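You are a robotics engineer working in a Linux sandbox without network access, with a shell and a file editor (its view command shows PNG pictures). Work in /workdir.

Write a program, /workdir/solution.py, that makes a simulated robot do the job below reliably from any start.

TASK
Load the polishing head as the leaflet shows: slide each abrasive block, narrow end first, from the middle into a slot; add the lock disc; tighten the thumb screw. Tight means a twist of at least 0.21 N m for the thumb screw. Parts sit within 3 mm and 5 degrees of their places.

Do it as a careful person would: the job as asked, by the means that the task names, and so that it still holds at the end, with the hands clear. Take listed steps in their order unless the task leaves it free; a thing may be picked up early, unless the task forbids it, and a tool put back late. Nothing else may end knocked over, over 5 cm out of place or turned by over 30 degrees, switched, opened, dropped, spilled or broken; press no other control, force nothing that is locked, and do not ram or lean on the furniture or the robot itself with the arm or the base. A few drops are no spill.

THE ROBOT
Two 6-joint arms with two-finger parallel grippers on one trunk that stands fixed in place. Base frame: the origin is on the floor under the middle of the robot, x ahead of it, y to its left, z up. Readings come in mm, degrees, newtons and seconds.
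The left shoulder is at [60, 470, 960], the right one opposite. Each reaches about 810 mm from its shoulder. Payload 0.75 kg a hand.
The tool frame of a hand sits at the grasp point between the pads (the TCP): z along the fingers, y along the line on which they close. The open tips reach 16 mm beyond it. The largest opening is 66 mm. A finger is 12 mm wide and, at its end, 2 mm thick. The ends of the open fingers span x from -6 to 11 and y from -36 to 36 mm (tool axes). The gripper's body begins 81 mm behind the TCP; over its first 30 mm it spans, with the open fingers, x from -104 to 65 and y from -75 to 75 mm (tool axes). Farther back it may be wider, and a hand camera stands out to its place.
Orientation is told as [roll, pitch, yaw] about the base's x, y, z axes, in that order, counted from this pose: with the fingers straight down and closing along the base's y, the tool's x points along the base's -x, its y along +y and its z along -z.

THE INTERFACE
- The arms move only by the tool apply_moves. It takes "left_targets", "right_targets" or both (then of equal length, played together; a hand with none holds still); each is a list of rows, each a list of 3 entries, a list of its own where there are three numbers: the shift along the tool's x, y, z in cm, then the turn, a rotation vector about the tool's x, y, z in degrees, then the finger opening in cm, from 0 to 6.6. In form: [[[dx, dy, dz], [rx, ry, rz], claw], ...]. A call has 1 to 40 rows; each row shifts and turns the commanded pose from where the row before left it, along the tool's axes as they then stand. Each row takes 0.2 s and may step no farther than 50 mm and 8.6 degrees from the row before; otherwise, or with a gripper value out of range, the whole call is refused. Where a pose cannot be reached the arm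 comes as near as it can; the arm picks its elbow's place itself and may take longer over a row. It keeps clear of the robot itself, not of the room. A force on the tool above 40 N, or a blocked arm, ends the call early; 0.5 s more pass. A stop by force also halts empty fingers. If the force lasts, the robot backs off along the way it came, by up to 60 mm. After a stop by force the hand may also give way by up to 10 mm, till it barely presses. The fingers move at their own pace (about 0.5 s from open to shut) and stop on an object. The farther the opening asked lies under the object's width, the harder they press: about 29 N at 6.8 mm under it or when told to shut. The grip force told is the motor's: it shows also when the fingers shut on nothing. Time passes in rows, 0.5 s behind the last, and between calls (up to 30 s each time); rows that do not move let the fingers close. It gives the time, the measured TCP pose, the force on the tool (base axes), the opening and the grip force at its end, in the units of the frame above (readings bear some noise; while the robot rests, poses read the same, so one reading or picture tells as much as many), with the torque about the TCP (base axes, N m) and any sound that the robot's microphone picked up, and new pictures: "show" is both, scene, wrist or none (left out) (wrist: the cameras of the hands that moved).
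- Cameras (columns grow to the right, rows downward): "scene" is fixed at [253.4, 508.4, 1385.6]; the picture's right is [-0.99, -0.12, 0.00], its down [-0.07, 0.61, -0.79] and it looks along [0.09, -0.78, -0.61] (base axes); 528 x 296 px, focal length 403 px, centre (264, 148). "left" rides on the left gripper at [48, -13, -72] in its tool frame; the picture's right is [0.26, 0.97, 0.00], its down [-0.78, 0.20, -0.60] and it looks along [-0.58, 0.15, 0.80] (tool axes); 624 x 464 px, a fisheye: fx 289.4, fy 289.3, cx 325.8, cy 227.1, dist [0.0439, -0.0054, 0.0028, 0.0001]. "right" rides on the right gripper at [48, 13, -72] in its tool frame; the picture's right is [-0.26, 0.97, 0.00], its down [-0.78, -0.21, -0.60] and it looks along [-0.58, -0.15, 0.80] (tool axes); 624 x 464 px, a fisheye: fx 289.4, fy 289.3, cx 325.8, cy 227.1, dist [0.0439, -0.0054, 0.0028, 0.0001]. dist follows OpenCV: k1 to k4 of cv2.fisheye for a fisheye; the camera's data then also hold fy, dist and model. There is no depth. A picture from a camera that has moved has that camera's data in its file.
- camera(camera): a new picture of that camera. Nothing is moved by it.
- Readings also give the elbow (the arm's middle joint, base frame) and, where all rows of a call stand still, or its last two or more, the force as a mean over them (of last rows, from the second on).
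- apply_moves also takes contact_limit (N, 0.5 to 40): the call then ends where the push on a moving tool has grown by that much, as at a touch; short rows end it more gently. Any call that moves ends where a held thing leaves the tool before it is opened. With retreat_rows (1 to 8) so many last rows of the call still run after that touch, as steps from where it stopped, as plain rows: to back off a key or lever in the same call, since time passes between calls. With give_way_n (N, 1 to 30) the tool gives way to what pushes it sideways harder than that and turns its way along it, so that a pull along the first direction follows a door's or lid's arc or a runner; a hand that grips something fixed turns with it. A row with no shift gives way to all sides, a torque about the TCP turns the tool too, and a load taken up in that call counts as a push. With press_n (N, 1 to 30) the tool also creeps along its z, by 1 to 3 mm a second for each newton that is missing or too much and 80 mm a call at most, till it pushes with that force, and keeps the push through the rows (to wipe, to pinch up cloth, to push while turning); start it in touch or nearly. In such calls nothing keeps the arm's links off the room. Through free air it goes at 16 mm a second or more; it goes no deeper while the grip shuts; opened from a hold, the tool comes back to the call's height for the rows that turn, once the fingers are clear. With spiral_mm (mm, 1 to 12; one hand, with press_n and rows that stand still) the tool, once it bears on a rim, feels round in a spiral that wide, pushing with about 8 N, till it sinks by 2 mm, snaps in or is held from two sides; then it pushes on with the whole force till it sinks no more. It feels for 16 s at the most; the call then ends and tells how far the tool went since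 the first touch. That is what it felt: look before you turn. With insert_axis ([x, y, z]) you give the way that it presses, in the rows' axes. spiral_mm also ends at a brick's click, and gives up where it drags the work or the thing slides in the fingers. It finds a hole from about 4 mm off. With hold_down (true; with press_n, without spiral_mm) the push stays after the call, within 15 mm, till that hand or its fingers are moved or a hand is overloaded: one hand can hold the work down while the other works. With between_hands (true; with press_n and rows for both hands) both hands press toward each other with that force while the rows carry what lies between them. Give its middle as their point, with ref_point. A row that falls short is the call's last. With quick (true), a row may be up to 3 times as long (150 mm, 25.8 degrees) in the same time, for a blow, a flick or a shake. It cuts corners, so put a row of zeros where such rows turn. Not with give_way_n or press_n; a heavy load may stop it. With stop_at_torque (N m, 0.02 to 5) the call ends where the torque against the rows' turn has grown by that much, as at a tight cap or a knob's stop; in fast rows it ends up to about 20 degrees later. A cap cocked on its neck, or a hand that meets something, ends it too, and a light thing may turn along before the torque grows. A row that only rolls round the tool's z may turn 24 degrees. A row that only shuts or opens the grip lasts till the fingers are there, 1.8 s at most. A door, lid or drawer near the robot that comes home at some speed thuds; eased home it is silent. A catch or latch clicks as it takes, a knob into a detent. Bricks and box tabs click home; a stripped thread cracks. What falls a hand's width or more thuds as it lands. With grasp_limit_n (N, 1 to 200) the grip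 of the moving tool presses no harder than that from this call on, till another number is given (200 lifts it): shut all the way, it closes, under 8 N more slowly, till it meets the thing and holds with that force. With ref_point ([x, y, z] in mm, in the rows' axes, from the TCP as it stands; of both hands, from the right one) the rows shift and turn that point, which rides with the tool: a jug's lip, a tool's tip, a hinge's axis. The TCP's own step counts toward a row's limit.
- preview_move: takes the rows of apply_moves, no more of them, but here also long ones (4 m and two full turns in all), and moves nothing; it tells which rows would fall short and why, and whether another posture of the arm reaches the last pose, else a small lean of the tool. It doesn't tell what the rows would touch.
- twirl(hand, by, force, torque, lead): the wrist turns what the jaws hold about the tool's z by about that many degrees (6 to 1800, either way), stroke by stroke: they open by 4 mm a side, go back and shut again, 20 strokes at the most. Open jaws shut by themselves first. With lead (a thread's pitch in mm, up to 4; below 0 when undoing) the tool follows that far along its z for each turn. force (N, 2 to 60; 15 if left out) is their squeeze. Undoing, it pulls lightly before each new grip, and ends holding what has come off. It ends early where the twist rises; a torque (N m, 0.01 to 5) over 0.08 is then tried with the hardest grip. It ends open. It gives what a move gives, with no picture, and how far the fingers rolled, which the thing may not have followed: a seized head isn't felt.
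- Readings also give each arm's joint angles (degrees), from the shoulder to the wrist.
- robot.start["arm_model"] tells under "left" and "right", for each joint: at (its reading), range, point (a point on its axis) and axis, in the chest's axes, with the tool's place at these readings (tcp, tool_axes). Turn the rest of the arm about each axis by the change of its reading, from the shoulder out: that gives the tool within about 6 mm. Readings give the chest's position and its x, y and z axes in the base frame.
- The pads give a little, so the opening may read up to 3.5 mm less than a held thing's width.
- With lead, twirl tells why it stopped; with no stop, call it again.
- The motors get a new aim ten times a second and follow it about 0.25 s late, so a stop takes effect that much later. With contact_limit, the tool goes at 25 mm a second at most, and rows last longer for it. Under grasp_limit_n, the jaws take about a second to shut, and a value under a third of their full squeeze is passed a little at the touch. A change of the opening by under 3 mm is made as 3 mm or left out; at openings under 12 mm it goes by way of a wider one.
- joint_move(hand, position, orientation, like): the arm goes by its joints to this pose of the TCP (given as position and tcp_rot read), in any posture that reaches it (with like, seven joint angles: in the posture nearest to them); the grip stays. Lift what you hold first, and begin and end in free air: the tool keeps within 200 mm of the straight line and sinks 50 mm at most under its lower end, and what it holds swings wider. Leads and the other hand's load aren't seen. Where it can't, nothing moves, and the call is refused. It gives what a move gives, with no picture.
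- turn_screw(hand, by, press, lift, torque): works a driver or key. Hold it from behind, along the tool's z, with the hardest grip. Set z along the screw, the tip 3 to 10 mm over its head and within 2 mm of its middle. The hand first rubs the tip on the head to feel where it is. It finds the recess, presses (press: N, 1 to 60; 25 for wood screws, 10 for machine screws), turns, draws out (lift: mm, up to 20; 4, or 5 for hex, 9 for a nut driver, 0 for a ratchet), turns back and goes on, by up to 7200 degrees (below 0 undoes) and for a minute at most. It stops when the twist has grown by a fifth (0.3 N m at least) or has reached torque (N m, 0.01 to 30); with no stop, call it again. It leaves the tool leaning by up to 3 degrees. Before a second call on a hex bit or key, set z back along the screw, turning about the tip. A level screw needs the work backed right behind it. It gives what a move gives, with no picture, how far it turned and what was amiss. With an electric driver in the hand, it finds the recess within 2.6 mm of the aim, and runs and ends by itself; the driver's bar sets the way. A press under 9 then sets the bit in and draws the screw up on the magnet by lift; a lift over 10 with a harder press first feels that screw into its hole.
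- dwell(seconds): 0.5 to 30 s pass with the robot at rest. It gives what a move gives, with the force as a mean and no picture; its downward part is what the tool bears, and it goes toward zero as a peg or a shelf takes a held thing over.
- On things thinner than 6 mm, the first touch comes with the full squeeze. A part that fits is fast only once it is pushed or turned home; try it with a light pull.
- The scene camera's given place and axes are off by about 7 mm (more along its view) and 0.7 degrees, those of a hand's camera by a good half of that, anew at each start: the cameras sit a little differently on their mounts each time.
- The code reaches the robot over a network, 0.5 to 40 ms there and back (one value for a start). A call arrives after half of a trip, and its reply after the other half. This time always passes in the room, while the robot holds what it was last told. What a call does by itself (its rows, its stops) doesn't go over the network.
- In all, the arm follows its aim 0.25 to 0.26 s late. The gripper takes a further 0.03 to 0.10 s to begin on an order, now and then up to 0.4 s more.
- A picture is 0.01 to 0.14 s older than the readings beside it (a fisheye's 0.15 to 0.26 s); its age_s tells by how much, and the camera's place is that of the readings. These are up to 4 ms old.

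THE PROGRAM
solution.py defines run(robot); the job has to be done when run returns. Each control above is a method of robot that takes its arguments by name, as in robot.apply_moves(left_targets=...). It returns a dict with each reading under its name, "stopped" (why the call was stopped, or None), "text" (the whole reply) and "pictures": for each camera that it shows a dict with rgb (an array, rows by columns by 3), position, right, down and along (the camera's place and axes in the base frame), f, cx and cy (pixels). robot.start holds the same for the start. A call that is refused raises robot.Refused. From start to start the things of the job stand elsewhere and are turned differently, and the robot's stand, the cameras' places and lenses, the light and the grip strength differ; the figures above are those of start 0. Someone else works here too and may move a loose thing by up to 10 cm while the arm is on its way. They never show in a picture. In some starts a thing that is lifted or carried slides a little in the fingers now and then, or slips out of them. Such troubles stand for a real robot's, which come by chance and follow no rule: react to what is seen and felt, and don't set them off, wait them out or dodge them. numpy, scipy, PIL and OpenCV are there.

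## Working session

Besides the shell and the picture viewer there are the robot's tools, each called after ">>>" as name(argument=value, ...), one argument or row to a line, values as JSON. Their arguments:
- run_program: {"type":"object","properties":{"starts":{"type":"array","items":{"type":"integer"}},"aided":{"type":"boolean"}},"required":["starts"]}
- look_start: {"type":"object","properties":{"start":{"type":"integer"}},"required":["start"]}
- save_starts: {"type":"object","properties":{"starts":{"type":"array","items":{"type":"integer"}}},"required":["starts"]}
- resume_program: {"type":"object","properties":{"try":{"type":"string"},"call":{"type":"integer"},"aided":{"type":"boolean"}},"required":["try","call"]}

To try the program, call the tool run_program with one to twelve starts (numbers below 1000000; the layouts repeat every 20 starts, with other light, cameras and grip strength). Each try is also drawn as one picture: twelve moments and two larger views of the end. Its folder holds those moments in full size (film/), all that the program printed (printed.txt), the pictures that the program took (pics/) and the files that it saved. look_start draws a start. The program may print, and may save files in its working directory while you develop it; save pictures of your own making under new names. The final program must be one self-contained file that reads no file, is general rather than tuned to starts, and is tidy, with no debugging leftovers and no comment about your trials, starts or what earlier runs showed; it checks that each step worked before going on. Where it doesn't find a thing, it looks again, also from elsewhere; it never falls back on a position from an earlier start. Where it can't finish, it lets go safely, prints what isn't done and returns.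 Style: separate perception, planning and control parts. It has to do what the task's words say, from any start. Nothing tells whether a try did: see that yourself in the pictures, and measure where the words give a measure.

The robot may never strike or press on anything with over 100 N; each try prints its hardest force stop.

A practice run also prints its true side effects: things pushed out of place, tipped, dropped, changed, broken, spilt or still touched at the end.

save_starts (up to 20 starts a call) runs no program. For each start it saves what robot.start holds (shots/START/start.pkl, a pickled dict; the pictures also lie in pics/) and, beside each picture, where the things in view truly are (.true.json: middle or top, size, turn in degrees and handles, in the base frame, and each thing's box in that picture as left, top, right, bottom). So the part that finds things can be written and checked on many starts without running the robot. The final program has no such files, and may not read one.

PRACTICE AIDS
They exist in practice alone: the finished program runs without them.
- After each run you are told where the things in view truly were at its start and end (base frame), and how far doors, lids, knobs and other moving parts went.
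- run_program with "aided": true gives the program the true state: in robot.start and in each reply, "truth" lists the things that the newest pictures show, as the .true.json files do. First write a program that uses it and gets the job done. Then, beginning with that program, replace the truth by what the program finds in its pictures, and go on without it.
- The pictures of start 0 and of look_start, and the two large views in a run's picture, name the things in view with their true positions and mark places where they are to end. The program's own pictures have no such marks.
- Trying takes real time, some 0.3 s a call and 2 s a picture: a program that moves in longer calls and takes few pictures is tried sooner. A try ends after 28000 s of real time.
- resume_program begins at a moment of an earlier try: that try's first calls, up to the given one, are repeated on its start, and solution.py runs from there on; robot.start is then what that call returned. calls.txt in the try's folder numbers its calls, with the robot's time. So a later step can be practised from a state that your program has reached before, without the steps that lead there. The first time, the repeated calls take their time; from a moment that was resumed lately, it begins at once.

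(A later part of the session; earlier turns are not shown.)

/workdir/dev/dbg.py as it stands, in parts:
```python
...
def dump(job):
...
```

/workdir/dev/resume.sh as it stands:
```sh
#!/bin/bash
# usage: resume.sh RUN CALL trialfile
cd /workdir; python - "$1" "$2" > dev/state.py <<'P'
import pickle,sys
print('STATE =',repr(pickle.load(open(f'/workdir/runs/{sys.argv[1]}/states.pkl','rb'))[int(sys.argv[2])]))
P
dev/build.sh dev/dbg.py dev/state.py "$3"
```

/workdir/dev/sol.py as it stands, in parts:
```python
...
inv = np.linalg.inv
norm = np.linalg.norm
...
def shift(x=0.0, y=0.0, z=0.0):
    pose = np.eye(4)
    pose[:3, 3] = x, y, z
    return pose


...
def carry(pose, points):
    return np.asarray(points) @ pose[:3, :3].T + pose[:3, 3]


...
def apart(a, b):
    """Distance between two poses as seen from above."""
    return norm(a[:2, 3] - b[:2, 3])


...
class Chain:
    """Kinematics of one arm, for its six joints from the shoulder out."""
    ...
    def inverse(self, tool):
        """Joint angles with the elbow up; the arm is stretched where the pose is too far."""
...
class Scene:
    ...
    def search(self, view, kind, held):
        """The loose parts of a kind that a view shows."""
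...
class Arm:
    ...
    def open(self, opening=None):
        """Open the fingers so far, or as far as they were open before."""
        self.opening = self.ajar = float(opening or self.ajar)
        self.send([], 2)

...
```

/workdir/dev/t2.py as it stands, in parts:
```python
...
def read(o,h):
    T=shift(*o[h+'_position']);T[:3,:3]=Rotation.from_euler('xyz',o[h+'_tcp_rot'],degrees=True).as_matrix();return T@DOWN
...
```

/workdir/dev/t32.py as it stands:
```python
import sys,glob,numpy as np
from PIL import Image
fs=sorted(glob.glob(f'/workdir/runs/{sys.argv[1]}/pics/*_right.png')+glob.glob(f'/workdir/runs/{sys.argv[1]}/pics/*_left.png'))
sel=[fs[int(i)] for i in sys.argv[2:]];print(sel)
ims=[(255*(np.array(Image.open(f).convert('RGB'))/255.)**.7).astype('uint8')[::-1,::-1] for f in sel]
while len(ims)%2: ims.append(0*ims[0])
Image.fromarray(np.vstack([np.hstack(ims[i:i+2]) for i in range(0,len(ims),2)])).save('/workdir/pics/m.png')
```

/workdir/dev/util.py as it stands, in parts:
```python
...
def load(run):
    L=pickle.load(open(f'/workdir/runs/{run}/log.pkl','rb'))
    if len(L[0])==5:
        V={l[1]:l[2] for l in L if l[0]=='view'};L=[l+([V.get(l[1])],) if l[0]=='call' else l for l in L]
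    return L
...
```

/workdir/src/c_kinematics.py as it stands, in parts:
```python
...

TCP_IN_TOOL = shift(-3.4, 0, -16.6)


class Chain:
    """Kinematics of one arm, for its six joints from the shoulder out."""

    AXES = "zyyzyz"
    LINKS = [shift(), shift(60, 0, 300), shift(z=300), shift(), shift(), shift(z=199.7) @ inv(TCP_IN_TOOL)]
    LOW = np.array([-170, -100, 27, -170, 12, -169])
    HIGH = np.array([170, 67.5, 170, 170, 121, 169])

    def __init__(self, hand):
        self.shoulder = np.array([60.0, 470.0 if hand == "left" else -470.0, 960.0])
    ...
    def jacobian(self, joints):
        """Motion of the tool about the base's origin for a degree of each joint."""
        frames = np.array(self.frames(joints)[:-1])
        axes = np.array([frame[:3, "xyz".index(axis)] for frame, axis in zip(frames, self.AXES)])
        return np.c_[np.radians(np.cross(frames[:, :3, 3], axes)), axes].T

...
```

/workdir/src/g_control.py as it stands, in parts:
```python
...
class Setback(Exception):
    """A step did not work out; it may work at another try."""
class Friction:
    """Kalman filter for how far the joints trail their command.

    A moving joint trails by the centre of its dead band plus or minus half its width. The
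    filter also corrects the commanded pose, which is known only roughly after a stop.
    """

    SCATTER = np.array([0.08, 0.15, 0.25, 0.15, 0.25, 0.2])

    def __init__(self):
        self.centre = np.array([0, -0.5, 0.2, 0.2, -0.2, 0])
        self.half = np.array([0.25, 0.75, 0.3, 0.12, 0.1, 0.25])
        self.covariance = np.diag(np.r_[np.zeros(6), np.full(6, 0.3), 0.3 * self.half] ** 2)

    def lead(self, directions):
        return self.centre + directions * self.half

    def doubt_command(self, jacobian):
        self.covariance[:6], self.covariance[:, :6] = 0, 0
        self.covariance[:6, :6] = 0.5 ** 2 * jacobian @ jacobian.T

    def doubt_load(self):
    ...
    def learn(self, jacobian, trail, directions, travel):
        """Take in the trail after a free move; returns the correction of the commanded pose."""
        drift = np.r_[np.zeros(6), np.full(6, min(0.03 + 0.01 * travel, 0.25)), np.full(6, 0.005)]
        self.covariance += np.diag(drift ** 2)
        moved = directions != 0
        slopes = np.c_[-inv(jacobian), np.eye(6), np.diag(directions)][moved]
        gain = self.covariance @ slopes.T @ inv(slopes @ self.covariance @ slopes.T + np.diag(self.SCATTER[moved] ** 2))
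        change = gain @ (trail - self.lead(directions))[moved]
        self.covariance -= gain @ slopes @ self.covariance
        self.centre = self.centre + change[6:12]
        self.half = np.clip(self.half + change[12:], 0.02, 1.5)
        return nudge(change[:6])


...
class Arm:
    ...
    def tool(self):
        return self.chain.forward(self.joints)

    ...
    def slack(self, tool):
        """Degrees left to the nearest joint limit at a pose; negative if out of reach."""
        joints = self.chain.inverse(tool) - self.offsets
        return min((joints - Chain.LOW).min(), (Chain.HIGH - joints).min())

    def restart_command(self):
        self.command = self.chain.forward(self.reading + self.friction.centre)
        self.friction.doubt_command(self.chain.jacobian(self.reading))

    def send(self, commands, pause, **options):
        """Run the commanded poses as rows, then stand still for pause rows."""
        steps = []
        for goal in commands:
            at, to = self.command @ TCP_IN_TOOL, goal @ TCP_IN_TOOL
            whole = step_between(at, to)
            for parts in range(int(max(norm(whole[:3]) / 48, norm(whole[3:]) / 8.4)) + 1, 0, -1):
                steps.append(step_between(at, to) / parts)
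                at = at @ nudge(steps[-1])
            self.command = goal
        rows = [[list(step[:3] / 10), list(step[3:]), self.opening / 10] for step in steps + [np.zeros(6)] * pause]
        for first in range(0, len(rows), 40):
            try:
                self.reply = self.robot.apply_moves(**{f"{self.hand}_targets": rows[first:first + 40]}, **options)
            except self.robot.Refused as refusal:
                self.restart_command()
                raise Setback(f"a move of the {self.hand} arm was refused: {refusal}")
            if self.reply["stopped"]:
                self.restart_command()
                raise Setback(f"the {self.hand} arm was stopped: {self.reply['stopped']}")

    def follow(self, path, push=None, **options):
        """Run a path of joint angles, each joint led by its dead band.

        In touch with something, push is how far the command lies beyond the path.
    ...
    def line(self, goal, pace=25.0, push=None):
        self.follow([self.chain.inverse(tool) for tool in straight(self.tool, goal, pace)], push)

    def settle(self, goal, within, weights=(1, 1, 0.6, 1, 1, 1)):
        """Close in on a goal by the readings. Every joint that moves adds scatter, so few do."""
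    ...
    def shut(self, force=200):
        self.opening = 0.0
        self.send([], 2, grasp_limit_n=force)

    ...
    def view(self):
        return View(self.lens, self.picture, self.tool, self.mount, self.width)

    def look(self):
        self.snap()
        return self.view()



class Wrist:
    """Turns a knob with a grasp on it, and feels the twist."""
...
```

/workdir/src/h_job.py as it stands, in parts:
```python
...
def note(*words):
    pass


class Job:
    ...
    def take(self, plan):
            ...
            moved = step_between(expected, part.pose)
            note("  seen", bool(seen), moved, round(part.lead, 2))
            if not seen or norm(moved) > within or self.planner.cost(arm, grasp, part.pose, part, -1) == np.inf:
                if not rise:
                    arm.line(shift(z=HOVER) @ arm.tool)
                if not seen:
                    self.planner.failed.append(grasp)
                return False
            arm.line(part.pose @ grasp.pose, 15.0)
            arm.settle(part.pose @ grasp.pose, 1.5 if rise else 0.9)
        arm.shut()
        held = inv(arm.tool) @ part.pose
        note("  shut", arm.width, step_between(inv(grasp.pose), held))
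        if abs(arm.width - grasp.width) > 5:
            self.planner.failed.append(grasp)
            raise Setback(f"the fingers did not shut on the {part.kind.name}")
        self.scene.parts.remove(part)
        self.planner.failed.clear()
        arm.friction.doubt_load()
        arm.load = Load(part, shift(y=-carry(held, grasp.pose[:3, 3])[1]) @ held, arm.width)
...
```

```bash
cd /workdir/dev && cat > t33.py <<'E'
from util import *
import re,collections
D=pickle.load(open('/workdir/runs/035_start4/prev.pkl','rb'))
why=collections.Counter();B=[];OK=[]
for hand,path,text in D:
    m=re.search(r'\(row (\d+): ([^;]*); short by ([\d.]+) mm and ([\d.]+)',text)
    k=int(m[1])-1 if m else len(path)
    why[m[2] if m else 'ok']+=1
    OK+=[(hand,t) for t in path[:k]]
    if m and 'body' in m[2]: B.append((hand,path[k],k,float(m[3])))
    elif m: print(hand,m[2],Chain(hand).inverse(path[k]),k) if why[m[2]]<6 else 0
print(why,len(OK))
pickle.dump((OK,B),open('t33.pkl','wb'))
for hand,t,k,s in sorted(B,key=lambda b:-b[1][0,3])[::6]:
    print(hand,k,s,'tip',t[:3,3].round(),'wrist',carry(t,[0,0,-216]).round(),'cam dir',t[:3,0],Chain(hand).inverse(t).round())
E
python t33.py
```

```text
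Counter({"the arm would meet the robot's body": 344, 'ok': 276}) 17922
right 20 5.0 tip [340. -28. 735.] wrist [177. -50. 876.] cam dir [0.65 0.09 0.76] [ 75.  48.  97. -79.  45. -48.]
left 20 5.0 tip [340. 193. 735.] wrist [187. 144. 880.] cam dir [0.64 0.2  0.74] [-69.  39. 119.  74.  51.  29.]
right 21 9.0 tip [ 330. -101.  735.] wrist [166. -63. 871.] cam dir [-0.61  0.14 -0.78] [ 75.  46. 101. -68.  57. 140.]
left 16 13.0 tip [330.  98. 735.] wrist [197. -17. 860.] cam dir [ 0.75 -0.16  0.65] [-75.  59.  75.  48.  82.  79.]
right 23 4.0 tip [ 310. -242.  735.] wrist [ 191. -136.  881.] cam dir [ 0.51 -0.45  0.74] [ 69.  40. 116. -53.  59. -26.]
right 24 12.0 tip [ 300. -111.  735.] wrist [ 251. -107.  945.] cam dir [ 0.97 -0.08  0.23] [ 63.  34. 106. -21.  36. -96.]
left 24 10.0 tip [300. 150. 735.] wrist [254. 156. 946.] cam dir [ 0.97 -0.12  0.21] [-59.  29. 117.  21.  28. 111.]
right 8 11.0 tip [280.  49. 780.] wrist [173.  89. 963.] cam dir [ 0.31  0.95 -0.03] [  79.   58.   53.  -32.   77. -164.]
right 12 8.0 tip [280. 126. 780.] wrist [172. -13. 906.] cam dir [-0.36 -0.46 -0.81] [  76.   47.   88. -109.   20.  125.]
left 26 5.0 tip [280. 109. 735.] wrist [253.  97. 949.] cam dir [0.91 0.4  0.13] [-63.  35. 104.  12.  42.  84.]
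right 27 12.0 tip [ 270. -274.  780.] wrist [ 179. -269.  976.] cam dir [ 0.09 -0.99  0.07] [ 60.   9. 145. -60.  26.  19.]
right 27 10.0 tip [270. -86. 780.] wrist [ 138. -119.  947.] cam dir [-0.75 -0.19 -0.63] [ 77.  28. 118. -70.  37. 123.]
right 27 5.0 tip [ 270. -179.  735.] wrist [225. -47. 900.] cam dir [ 0.25 -0.72  0.64] [ 69.  46.  93. -25.  76. -26.]
right 28 5.0 tip [ 260. -148.  735.] wrist [229. -90. 941.] cam dir [ 0.45 -0.84  0.3 ] [ 66.  36. 104. -17.  53. -40.]
right 28 10.0 tip [ 260. -347.  735.] wrist [ 226. -267.  933.] cam dir [ 0.36 -0.84  0.4 ] [ 51.  22. 139. -37.  36. -28.]
right 29 10.0 tip [250.  39. 735.] wrist [181. -12. 933.] cam dir [-0.94  0.18 -0.28] [ 75.  44.  88. -27.  32. 104.]
right 29 7.0 tip [ 250. -197.  735.] wrist [ 174. -166.  935.] cam dir [-0.86  0.35 -0.38] [ 69.  26. 126. -41.  35. 127.]
right 9 10.0 tip [250. -93. 735.] wrist [230.  53. 893.] cam dir [ 0.1  -0.72  0.68] [ 72.  63.  58. -17.  99. -22.]
right 29 4.0 tip [ 250. -171.  735.] wrist [ 183. -145.  939.] cam dir [-0.82  0.47 -0.33] [ 69.  28. 121. -35.  36. 127.]
left 29 9.0 tip [250.  82. 780.] wrist [147.  28. 962.] cam dir [-0.75 -0.39 -0.54] [ -78.   37.   95.   35.   63. -127.]
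right 24 9.0 tip [ 240. -166.  735.] wrist [183.  -8. 871.] cam dir [-0.82  0.17 -0.55] [ 75.  53.  85. -27.  88. 112.]
right 30 4.0 tip [ 240. -100.  735.] wrist [ 256. -151.  944.] cam dir [-0.29  0.93  0.25] [ 58.  30. 116.  24.  27. 110.]
left 30 6.0 tip [240. 235. 735.] wrist [248. 248. 950.] cam dir [ 0.52  0.85 -0.07] [-50.  20. 134.  -9.  25.  80.]
right 27 6.0 tip [230.  52. 780.] wrist [163.  36. 985.] cam dir [-0.89  0.38 -0.26] [ 78.  45.  75. -21.  54. 111.]
right 31 10.0 tip [ 230. -321.  735.] wrist [ 210. -300.  949.] cam dir [-0.97  0.22 -0.11] [ 48.  15. 147. -22.  20.  82.]
right 31 8.0 tip [230. -14. 735.] wrist [240. -76. 942.] cam dir [-0.54  0.8   0.27] [ 65.  37. 100.  19.  30. 106.]
right 31 7.0 tip [ 230. -341.  780.] wrist [ 221. -342.  996.] cam dir [ 0.55 -0.84  0.02] [ 39.   0. 151.  -3.  27. -82.]
left 18 7.0 tip [230.  65. 735.] wrist [258. -14. 934.] cam dir [-0.31  0.87  0.38] [-68.  52.  71.   1.  80.   2.]
left 31 11.0 tip [230. 194. 780.] wrist [218. 110. 979.] cam dir [-0.13 -0.91 -0.39] [ -66.   27.  111.   14.   63. -156.]
right 22 5.0 tip [220. 145. 780.] wrist [224.  20. 956.] cam dir [-0.57 -0.68 -0.47] [71. 48. 73. 26. 27. -5.]
right 32 8.0 tip [ 220. -303.  735.] wrist [ 262. -183.  910.] cam dir [-0.27 -0.76  0.59] [ 55.  34. 119. -10.  62.  -8.]
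right 11 4.0 tip [220.  92. 735.] wrist [201.  87. 950.] cam dir [0.96 0.26 0.09] [  76.   61.   49.   -5.   67. -117.]
right 32 4.0 tip [ 220. -112.  735.] wrist [ 228. -108.  951.] cam dir [ 0.9   0.44 -0.04] [  65.   32.  109.    2.   41. -143.]
left 32 4.0 tip [220. 105. 735.] wrist [239. 118. 950.] cam dir [-0.82 -0.56  0.11] [-62.  31. 110. -10.  38. -89.]
left 16 12.0 tip [220.  55. 735.] wrist [243.  34. 949.] cam dir [ 0.73 -0.67 -0.14] [-67.  41.  90.  -4.  57. 158.]
left 10 4.0 tip [220. 153. 735.] wrist [277.  -9. 866.] cam dir [-0.2   0.57  0.8 ] [-66.  62.  66.   4. 104.   4.]
right 20 12.0 tip [210.  83. 735.] wrist [217.  32. 945.] cam dir [-0.98  0.21  0.08] [72. 51. 71.  8. 46. 80.]
right 22 4.0 tip [210.  51. 735.] wrist [274. -28. 925.] cam dir [-0.55  0.68  0.47] [64. 47. 83. 39. 44. 88.]
right 33 4.0 tip [ 210. -294.  780.] wrist [ 160. -290.  990.] cam dir [-0.97  0.07 -0.23] [ 60.   2. 151. -30.  24.  92.]
left 33 5.0 tip [210. 139. 735.] wrist [271. 190. 936.] cam dir [ 0.71  0.6  -0.37] [-54.  29. 120. -39.  36. 119.]
left 33 6.0 tip [210. 100. 735.] wrist [280. 246. 878.] cam dir [-0.29 -0.6   0.75] [-45.  37. 127. -94.  45. -22.]
right 32 11.0 tip [200. -63. 735.] wrist [ 281. -149.  916.] cam dir [ 0.57 -0.61 -0.55] [  56.   36.  111.   56.   40. -123.]
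right 12 4.0 tip [200. 115. 735.] wrist [284.  31. 915.] cam dir [ 0.7  -0.47 -0.54] [  66.   59.   61.   39.   54. -100.]
right 10 13.0 tip [200. 160. 780.] wrist [266.  67. 964.] cam dir [ 0.49 -0.69 -0.53] [ 69.  61.  47.  31.  58. -70.]
left 28 10.0 tip [200.  36. 735.] wrist [236.  42. 948.] cam dir [-0.97 -0.16  0.17] [-67.  41.  92. -12.  51. -68.]
left 34 10.0 tip [200. -49. 840.] wrist [ 140.   61. 1016.] cam dir [-0.55 -0.78  0.3 ] [ -79.   25.  104.   32.   19. -166.]
left 34 10.0 tip [200. 157. 780.] wrist [263. 165. 986.] cam dir [-0.51 -0.84  0.19] [-56.  23. 117. -20.  50. -99.]
right 33 10.0 tip [190. -63. 780.] wrist [ 277. -137.  963.] cam dir [-0.65  0.55  0.53] [ 56.  30. 109.  46.  47.  62.]
right 31 5.0 tip [ 190. -356.  920.] wrist [  21. -376. 1053.] cam dir [-0.61 -0.07 -0.79] [112. -39. 165. -51.  79. 127.]
right 35 10.0 tip [ 190. -176.  780.] wrist [ 234. -152.  990.] cam dir [-0.86 -0.46  0.23] [ 61.  22. 117.   9.  53.  27.]
right 31 4.0 tip [ 180. -302.  735.] wrist [ 338. -278.  880.] cam dir [ 0.53  0.53 -0.66] [ 35.  37. 122.  21.  67. 164.]
right 35 5.0 tip [ 180. -281.  735.] wrist [ 291. -237.  915.] cam dir [-0.78 -0.31  0.55] [ 45.  31. 124.  15.  57.  11.]
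right 36 10.0 tip [ 180. -341.  780.] wrist [ 276. -389.  968.] cam dir [-0.79  0.35  0.5 ] [ 20.  11. 146.  29.  48.  20.]
right 36 5.0 tip [ 180. -347.  780.] wrist [ 281. -331.  970.] cam dir [-0.87 -0.14  0.47] [ 32.  14. 140.  13.  54.  13.]
right 22 10.0 tip [170.  -8. 735.] wrist [297. -66. 899.] cam dir [-0.69  0.32  0.65] [59. 48. 89. 48. 59. 52.]
right 24 8.0 tip [ 170. -136.  780.] wrist [ 343. -143.  910.] cam dir [-0.6   0.02  0.8 ] [49. 42. 99. 39. 81. 30.]
left 33 4.0 tip [170. 126. 735.] wrist [265. 145. 928.] cam dir [-0.89 -0.05  0.45] [-57.  34. 112. -33.  50. -36.]
right 25 5.0 tip [ 160. -139.  735.] wrist [ 329. -184.  862.] cam dir [-0.57  0.15  0.81] [ 46.  46. 107.  49.  70.  25.]
```

```bash
cd /workdir/dev && cat > t34.py <<'E'
from util import *
from scipy.optimize import minimize
OK,B=pickle.load(open('t33.pkl','rb'))
ok=np.array([t for h,t in OK if t[0,3]<380]);bad=np.array([shift(x=b[3]*.6)@b[1] for b in B]);badr=np.array([b[1] for b in B])
def margin(p,T,ns):
    a,z1,b,z0=p[:4];S=p[4:].reshape(ns,3)
    P=np.einsum('nij,kj->nki',T[:,:3,:3],np.c_[S[:,0],0*S[:,0],S[:,1]])+T[:,None,:3,3]
    d=np.stack([P[...,0]-a,np.abs(P[...,1])-b,np.maximum(P[...,2]-z1,z0-P[...,2])],-1)
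    return (norm(np.maximum(d,0),axis=-1)+np.minimum(d.max(-1),0)-S[:,2]).min(1)
for init in ([[0,-80,80]],[[0,-80,70],[0,-180,50]],[[30,-90,70],[-40,-110,50],[0,-180,50]],[[30,-90,70],[-40,-110,50],[0,-180,50],[0,-20,30]]):
  for box in ([150,830,400,500],[120,800,350,700]):
    ns=len(init)
    r=least_squares(lambda p:np.r_[margin(p,bad,ns),np.minimum(margin(p,ok,ns),0)],np.r_[box,np.ravel(init)].astype(float),loss='soft_l1',f_scale=4)
    m=margin(r.x,bad,ns);print(r.x.round(),'bad pct',np.percentile(m,[0,5,50,95,99,100]).round(),'ok min',np.percentile(margin(r.x,ok,ns),[0,.1,1]).round())
E
OMP_NUM_THREADS=1 python t34.py
```

```text
[ 127.  794. 1988.  615.  -10. -105.  122.] bad pct [-43. -17.   4.  28.  49.  97.] ok min [-41. -19.  -3.]
[ 127.  794.  611.  606.  -10. -105.  122.] bad pct [-43. -17.   4.  28.  49.  97.] ok min [-41. -19.  -3.]
[ 156.  818.  405.  500.   -4.  -83.   77.  -23. -131.   82.] bad pct [-35. -17.   4.  20.  36.  97.] ok min [-33. -17.  -2.]
[ 155.  817.  429.  700.   -4.  -83.   78.  -23. -131.   83.] bad pct [-35. -17.   4.  20.  36.  94.] ok min [-33. -17.  -3.]
[ 156.  816.  838.  171.   -3.  -81.   76.  -96. -124.   41.  -15. -127.   80.] bad pct [-33. -16.   4.  17.  36.  95.] ok min [-31. -16.  -2.]
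[ 160.  820.  755.  792.   -3.  -84.   74.  -82. -132.   47.   -4. -159.   58.] bad pct [-35. -16.   3.  18.  37.  96.] ok min [-32. -16.  -1.]
[ 245.  883.  480.  533.   -3.  -93.  -13.  -71. -122.  -31.   -5. -154.  -27.   -2.  -13.  -56.] bad pct [-33. -11.   3.  22.  32. 105.] ok min [-31. -11.  -1.]
[ 240.  878.  433.  451.   -3.  -92.   -8.  -68. -123.  -24.   -5. -155.  -23.   -2.  -12.  -52.] bad pct [-33. -12.   2.  23.  32. 105.] ok min [-30. -11.  -1.]
```

```bash
cd /workdir/dev && cat >> t34.py <<'E'
p=np.array([156,818,900,300,-4,-83,77,-23,-131,82.])
m=margin(p,bad,2)
Y=np.array([carry(t,[0,0,-100]) for t in bad])
for y in range(-400,300,50):
    k=(Y[:,1]>=y)&(Y[:,1]<y+50)
    if k.any(): print(y,k.sum(),np.percentile(m[k],[0,25,50,75,100]).round())
for i in np.argsort(-m)[:8]: print(m[i].round(),B[i][0],B[i][2:],bad[i][:3,3].round(),carry(bad[i],[0,0,-216]).round(),Chain(B[i][0]).inverse(bad[i]).round())
E
sed -i 's/^for init in .*/for init in ():/' t34.py; OMP_NUM_THREADS=1 python t34.py
```

```text
-400 9 [-16.  -9.  -0.  32.  95.]
-350 28 [-20.  -5.   7.  11.  33.]
-300 17 [-21.  -4.   6.  12.  21.]
-250 31 [-22.   1.   8.  10.  32.]
-200 27 [-13.  -5.   0.   8.  15.]
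-150 31 [-21.  -5.   2.   8.  25.]
-100 33 [-26.   2.   8.  11.  29.]
-50 36 [-21.  -5.   5.   8.  22.]
0 47 [-24.  -6.   3.   8.  21.]
50 22 [-35. -13.  -1.   7.  14.]
100 19 [-20.  -4.   4.  10.  18.]
150 19 [-3.  4.  8. 10. 26.]
200 16 [-13.  -2.   3.   9.  18.]
250 4 [ 3.  7. 10. 13. 14.]
95.0 right (14, 11.0) [ 267. -378.  920.] [ 132. -418. 1084.] [  37.  -50.  163.  -26.   31. -141.]
94.0 right (36, 12.0) [ 187. -398.  920.] [ 118. -507. 1093.] [-30. -58. 162.  38.  77. -97.]
79.0 right (31, 5.0) [ 193. -356.  920.] [  24. -376. 1053.] [110. -39. 165. -52.  78. 126.]
38.0 right (35, 6.0) [ 194. -389.  840.] [ 242. -439. 1044.] [  9. -14. 152.  19.  55.  43.]
33.0 right (37, 7.0) [ 174. -305.  840.] [ 301. -344. 1010.] [  28.    6.  137.   28.   68. -153.]
32.0 right (36, 10.0) [ 186. -271.  840.] [ 308. -378.  982.] [  21.   10.  140.   46.   67. -151.]
32.0 right (35, 4.0) [ 172. -400.  840.] [ 331. -367.  983.] [  21.   13.  134.    7.   81. -150.]
32.0 right (22, 4.0) [ 322. -236.  735.] [ 263. -238.  943.] [ 49.  23. 131. -39.  19. -97.]
```

```bash
cd /workdir/dev && cat > t35.py <<'E'
from util import *
OK,B=pickle.load(open('t33.pkl','rb'))
B=[b for b in B if b[1][2,3]<900]
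ok=np.array([t for h,t in OK if t[0,3]<370 and t[2,3]<900])[::2];bad=np.array([shift(x=b[3]*.6)@b[1] for b in B])
def margin(p,T,ns):
    S=p[2:].reshape(ns,4);S=np.vstack([S,S*[1,-1,1,1]])
    P=np.einsum('nij,kj->nki',T[:,:3,:3],S[:,:3])+T[:,None,:3,3]
    d=np.stack([P[...,0]-p[0],P[...,2]-p[1]],-1)
    return (norm(np.maximum(d,0),axis=-1)+np.minimum(d.max(-1),0)-S[:,3]).min(1)
for init in ([[0,30,-80,50],[-60,5,-120,50]],[[0,40,-90,40],[50,5,-90,40],[-70,5,-120,40]],[[0,40,-90,40],[50,5,-90,40],[-70,5,-120,40],[0,5,-170,50]],[[0,40,-90,40],[50,5,-90,40],[-70,5,-120,40],[0,5,-170,50],[0,25,-10,20]]):
    ns=len(init)
    r=least_squares(lambda p:np.r_[margin(p,bad,ns),np.minimum(margin(p,ok,ns),0),.02*(p[2:]-np.ravel(init))],np.r_[156,818,np.ravel(init)].astype(float),loss='soft_l1',f_scale=4)
    m=margin(r.x,bad,ns);print(r.x.round(),'bad pct',np.percentile(m,[0,5,50,95,99,100]).round(),'ok min',np.percentile(margin(r.x,ok,ns),[0,.1,1]).round())
E
OMP_NUM_THREADS=1 python t35.py
```

```text
[ 139.  816.   -2.   31.  -86.   78. -109.   21. -129.   38.] bad pct [-17.  -9.   0.  18.  40.  54.] ok min [-15.  -6.  -1.]
[ 145.  817.   -4.   35.  -50.   54.   -2.  -33. -105.   72. -108.   17. -127.   36.] bad pct [-14.  -7.   0.  11.  25.  40.] ok min [-11.  -5.   0.]
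[ 138.  813.   -3.   39.  -69.   68.   51.   15.  -95.   38. -107.   23. -127.   40.   10.   34. -144.   60.] bad pct [-11.  -6.  -0.  11.  28.  39.] ok min [-8. -5.  0.]
[ 158.  828.   -3.   42.  -86.   49.   46.   -0. -100.   23.  -98.   16. -130.   28.    1.    2. -172.   48.   -1.   34.  -16.   23.] bad pct [-14.  -7.   0.   7.   9.  11.] ok min [-12.  -6.   0.]
```

```bash
cd /workdir && cp -r src src_before6 && python - <<'E'
import re
def sub(f, a, b, n=1):
    s = open(f).read(); assert s.count(a) == n, (f, a, s.count(a)); open(f, 'w').write(s.replace(a, b))
f = 'src/c_kinematics.py'
sub(f, '''TCP_IN_TOOL = shift(-3.4, 0, -16.6)

''', '''TCP_IN_TOOL = shift(-3.4, 0, -16.6)
TRUNK_EDGE = (158, 828)    # x and z of the upper front edge of the trunk's ledge
HAND_BALLS = np.array([[-3, 42, -86, 49], [-3, -42, -86, 49], [46, 0, -100, 23], [-98, 0, -130, 36],
                       [0, 0, -172, 48], [0, 34, -16, 23], [0, -34, -16, 23]])  # x, y, z and radius


def trunk_room(tool):
    """Room between a hand and the trunk, from which the robot keeps it away."""
    balls = carry(tool, HAND_BALLS[:, :3])
    return (norm(np.maximum(balls[:, ::2] - TRUNK_EDGE, 0), axis=1) - HAND_BALLS[:, 3]).min()

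''')
f = 'src/g_control.py'
sub(f, '''    SCATTER = np.array([0.08, 0.15, 0.25, 0.15, 0.25, 0.2])

    def __init__(self):
        self.centre = np.array([0, -0.5, 0.2, 0.2, -0.2, 0])
''', '''    CENTRE = np.array([0, -0.5, 0.2, 0.2, -0.2, 0])
    SCATTER = np.array([0.08, 0.15, 0.25, 0.15, 0.25, 0.2])

    def __init__(self):
        self.centre = self.CENTRE
''')
sub(f, '''    def doubt_command(self, jacobian):
        self.covariance[:6], self.covariance[:, :6] = 0, 0
        self.covariance[:6, :6] = 0.5 ** 2 * jacobian @ jacobian.T
''', '''    def doubt_command(self, jacobian, degrees=0.5):
        self.covariance[:6], self.covariance[:, :6] = 0, 0
        self.covariance[:6, :6] = degrees ** 2 * jacobian @ jacobian.T
''')
sub(f, '''        gain = self.covariance @ slopes.T @ inv(slopes @ self.covariance @ slopes.T + np.diag(self.SCATTER[moved] ** 2))
        change = gain @ (trail - self.lead(directions))[moved]
        self.covariance -= gain @ slopes @ self.covariance
        self.centre = self.centre + change[6:12]
''', '''        surprise = (trail - self.lead(directions))[moved]

        def variance():
            return slopes @ self.covariance @ slopes.T + np.diag(self.SCATTER[moved] ** 2)

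        if (surprise ** 2 > np.maximum(16 * variance().diagonal(), 0.8)).any():
            note("  surprise", surprise)
            self.doubt_command(jacobian, np.abs(surprise).max())
        gain = self.covariance @ slopes.T @ inv(variance())
        change = gain @ surprise
        self.covariance -= gain @ slopes @ self.covariance
        self.centre = np.clip(self.centre + change[6:12], self.CENTRE - 2.5, self.CENTRE + 2.5)
''')
sub(f, '''        """Degrees left to the nearest joint limit at a pose; negative if out of reach."""
        joints = self.chain.inverse(tool) - self.offsets
        return min((joints - Chain.LOW).min(), (Chain.HIGH - joints).min())
''', '''        """Degrees left to the nearest joint limit or to the trunk at a pose; negative if out of reach."""
        joints = self.chain.inverse(tool) - self.offsets
        return min((joints - Chain.LOW).min(), (Chain.HIGH - joints).min(), trunk_room(tool) / 2 - 4)
''')
sub(f, '''        for first in range(0, len(rows), 40):
''', '''        short = False
        for first in range(0, len(rows), 40):
''')
sub(f, '''                raise Setback(f"the {self.hand} arm was stopped: {self.reply['stopped']}")
''', '''                raise Setback(f"the {self.hand} arm was stopped: {self.reply['stopped']}")
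            short |= "out of reach" in self.reply["text"]
        if short:
            self.restart_command()
''')
sub(f, '''        return self.view()



class''', '''        return self.view()


class''')
f = 'src/h_job.py'
sub(f, '''            arm.line(part.pose @ grasp.pose, 15.0)
            arm.settle(part.pose @ grasp.pose, 1.5 if rise else 0.9)
        arm.shut()
''', '''            goal = part.pose @ grasp.pose
            if rise:
                arm.settle(shift(z=rise) @ goal, 4.0)
            if apart(arm.tool, goal) < 6:
                arm.line(goal, 15.0)
                arm.settle(goal, 1.5 if rise else 0.9)
            if apart(arm.tool, goal) > 5 or arm.tool[2, 3] > goal[2, 3] + 8:
                self.planner.failed.append(grasp)
                raise Setback(f"the hand did not get to the {part.kind.name}")
        arm.shut()
''')
E
dev/build.sh; cp dev/tr_a.py dev/tr_drop.py; dev/resume.sh 028_start3 32 dev/tr_drop.py; cd dev; python - <<'E'
from util import *
for r in ('028_start%d'%k for k in (2,3,4,5,6,7,12,13,14,15,16,17)):
    fr={};s=[]
    F={'left':Friction(),'right':Friction()}
    prev={}
    for l in load(r):
        if l[0]=='learn':
            _,n,h,J,trail,d,travel,c=l
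            if h in prev:
                f=prev[h];sur=(trail-f['centre']-d*f['half'])[d!=0]
                if len(sur): s.append((np.abs(sur).max(),n))
        if l[0]=='move': prev[l[2]]=l[7]
    a=np.array(s);print(r,len(a),np.percentile(a[:,0],[50,90,99,100]),a[a[:,0]>1.1,1][:12].astype(int))
E
```

```text
028_start2 260 [0.41 0.8  1.36 1.89] [ 17  29  73 224 309 506]
028_start3 189 [0.32 0.58 1.04 1.29] [ 21 433]
028_start4 249 [0.51 1.26 3.28 3.86] [152 153 154 155 156 157 158 159 160 162 163 164]
028_start5 402 [0.5  1.05 2.24 3.29] [ 13  17  29  31  77  80  81  84  89 106 190 192]
028_start6 250 [0.48 1.01 1.73 2.19] [ 17  56  58  59  88  93 124 128 139 140 165 179]
028_start7 314 [0.36 0.71 1.36 1.56] [ 15  17  21  29 246 265 279 368 380 389 558 604]
028_start12 505 [0.45 0.8  1.18 1.6 ] [ 17 133 204 232 280 331 382 776 822]
028_start13 480 [0.36 0.74 1.3  2.02] [ 17  19  29 315 340 421 444 771 772]
028_start14 374 [0.43 0.88 1.37 1.64] [ 13  15  17  23  25  29 171 203 250 285 323 329]
028_start15 280 [0.43 0.81 1.38 2.61] [ 15  27  51 232 300 309 310 539]
028_start16 258 [0.41 0.92 1.69 3.91] [ 15  17  19  21  27  29  51 229 257 298 310 311]
028_start17 304 [ 13.52 186.09 343.84 555.36] [ 29  98 101 102 103 104 105 106 107 108 109 111]
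```

>>> resume_program(
  try="028_start3",
  call=32,
  aided=true,
)

```text
start 3: the program ran to its end; ended at 415 s after 157 calls; force stops 0; side effects: none; picture: runs/036_start3/film.png
truly, at the start (base frame, mm): abrasive block middle [299.0, 6.0, 740.0], turned -107.0 degrees; abrasive block middle [277.0, -69.0, 740.0], turned -96.0 degrees; abrasive block middle [333.0, -115.0, 740.0], turned -85.0 degrees; abrasive block middle [336.0, -228.0, 740.0], turned -175.0 degrees; abrasive block middle [387.0, -359.0, 740.0], turned -19.0 degrees; abrasive block middle [488.0, -365.0, 740.0], turned -21.0 degrees; lock disc middle [413.0, -40.0, 729.0], turned -88.0 degrees; thumb screw middle [388.0, 85.0, 744.0], turned -68.0 degrees; screw holder middle [388.0, 85.0, 734.0], turned -65.0 degrees; laid stone strip middle [553.0, 2.0, 728.0], turned 44.0 degrees; laid stone strip middle [555.0, 107.0, 728.0], turned 44.0 degrees; laid stone strip middle [566.0, 54.0, 728.0], turned -46.0 degrees; laid stone strip middle [577.0, 1.0, 728.0], turned 44.0 degrees; laid stone strip middle [579.0, 106.0, 728.0], turned 44.0 degrees; laid stone strip middle [590.0, 53.0, 728.0], turned -46.0 degrees; polishing head middle [475.0, -210.0, 746.0], turned -90.0 degrees
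truly, at the end (base frame, mm): abrasive block middle [345.0, -3.0, 740.0], turned 152.0 degrees; abrasive block middle [471.0, -238.0, 788.0], turned 3.0 degrees; abrasive block middle [489.0, -198.0, 779.0], turned -7.0 degrees; abrasive block middle [299.0, -226.0, 742.0], turned 180.0 degrees; abrasive block middle [379.0, -359.0, 740.0], turned 0.0 degrees; abrasive block middle [496.0, -372.0, 740.0], turned 162.0 degrees; lock disc middle [413.0, -40.0, 729.0], turned -88.0 degrees; thumb screw middle [388.0, 85.0, 744.0], turned -68.0 degrees; screw holder middle [388.0, 85.0, 734.0], turned -65.0 degrees; laid stone strip middle [555.0, 107.0, 728.0], turned 44.0 degrees; laid stone strip middle [566.0, 54.0, 728.0], turned -46.0 degrees; laid stone strip middle [553.0, 2.0, 728.0], turned 44.0 degrees; laid stone strip middle [579.0, 106.0, 728.0], turned 44.0 degrees; laid stone strip middle [590.0, 53.0, 728.0], turned -46.0 degrees; laid stone strip middle [577.0, 1.0, 728.0], turned 44.0 degrees; laid stone strip middle [568.0, 159.0, 728.0], turned -46.0 degrees
survey from 111
{(299.0, 6.0, 740.0): (100, -107.0, 0), (277.0, -69.0, 740.0): (82, -96.0, 0), (333.0, -115.0, 740.0): (65, -85.0, 0), (496.0, -372.0, 740.0): (157, 162.0, 0), (379.0, -359.0, 740.0): (157, 0.0, 0), (299.0, -226.0, 742.0): (157, 180.0, 92), (488.0, -199.0, 779.0): (82, -7.0, 97), (471.0, -238.0, 788.0): (157, 3.0, 18), (489.0, -198.0, 779.0): (157, -7.0, 97), (345.0, -3.0, 740.0): (157, 152.0, 0)}
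calls 157 robot time 415.1 cpu 10
```

```bash
cd /workdir && sed -i 's/np.maximum(16 \* variance().diagonal(), 0.8)/np.maximum(16 * variance().diagonal(), 4)/' src/g_control.py && python dev/t32.py 036_start3 -18 -17 -16 -15
```

```text
['/workdir/runs/036_start3/pics/184_right.png', '/workdir/runs/036_start3/pics/186_right.png', '/workdir/runs/036_start3/pics/188_right.png', '/workdir/runs/036_start3/pics/190_right.png']
```

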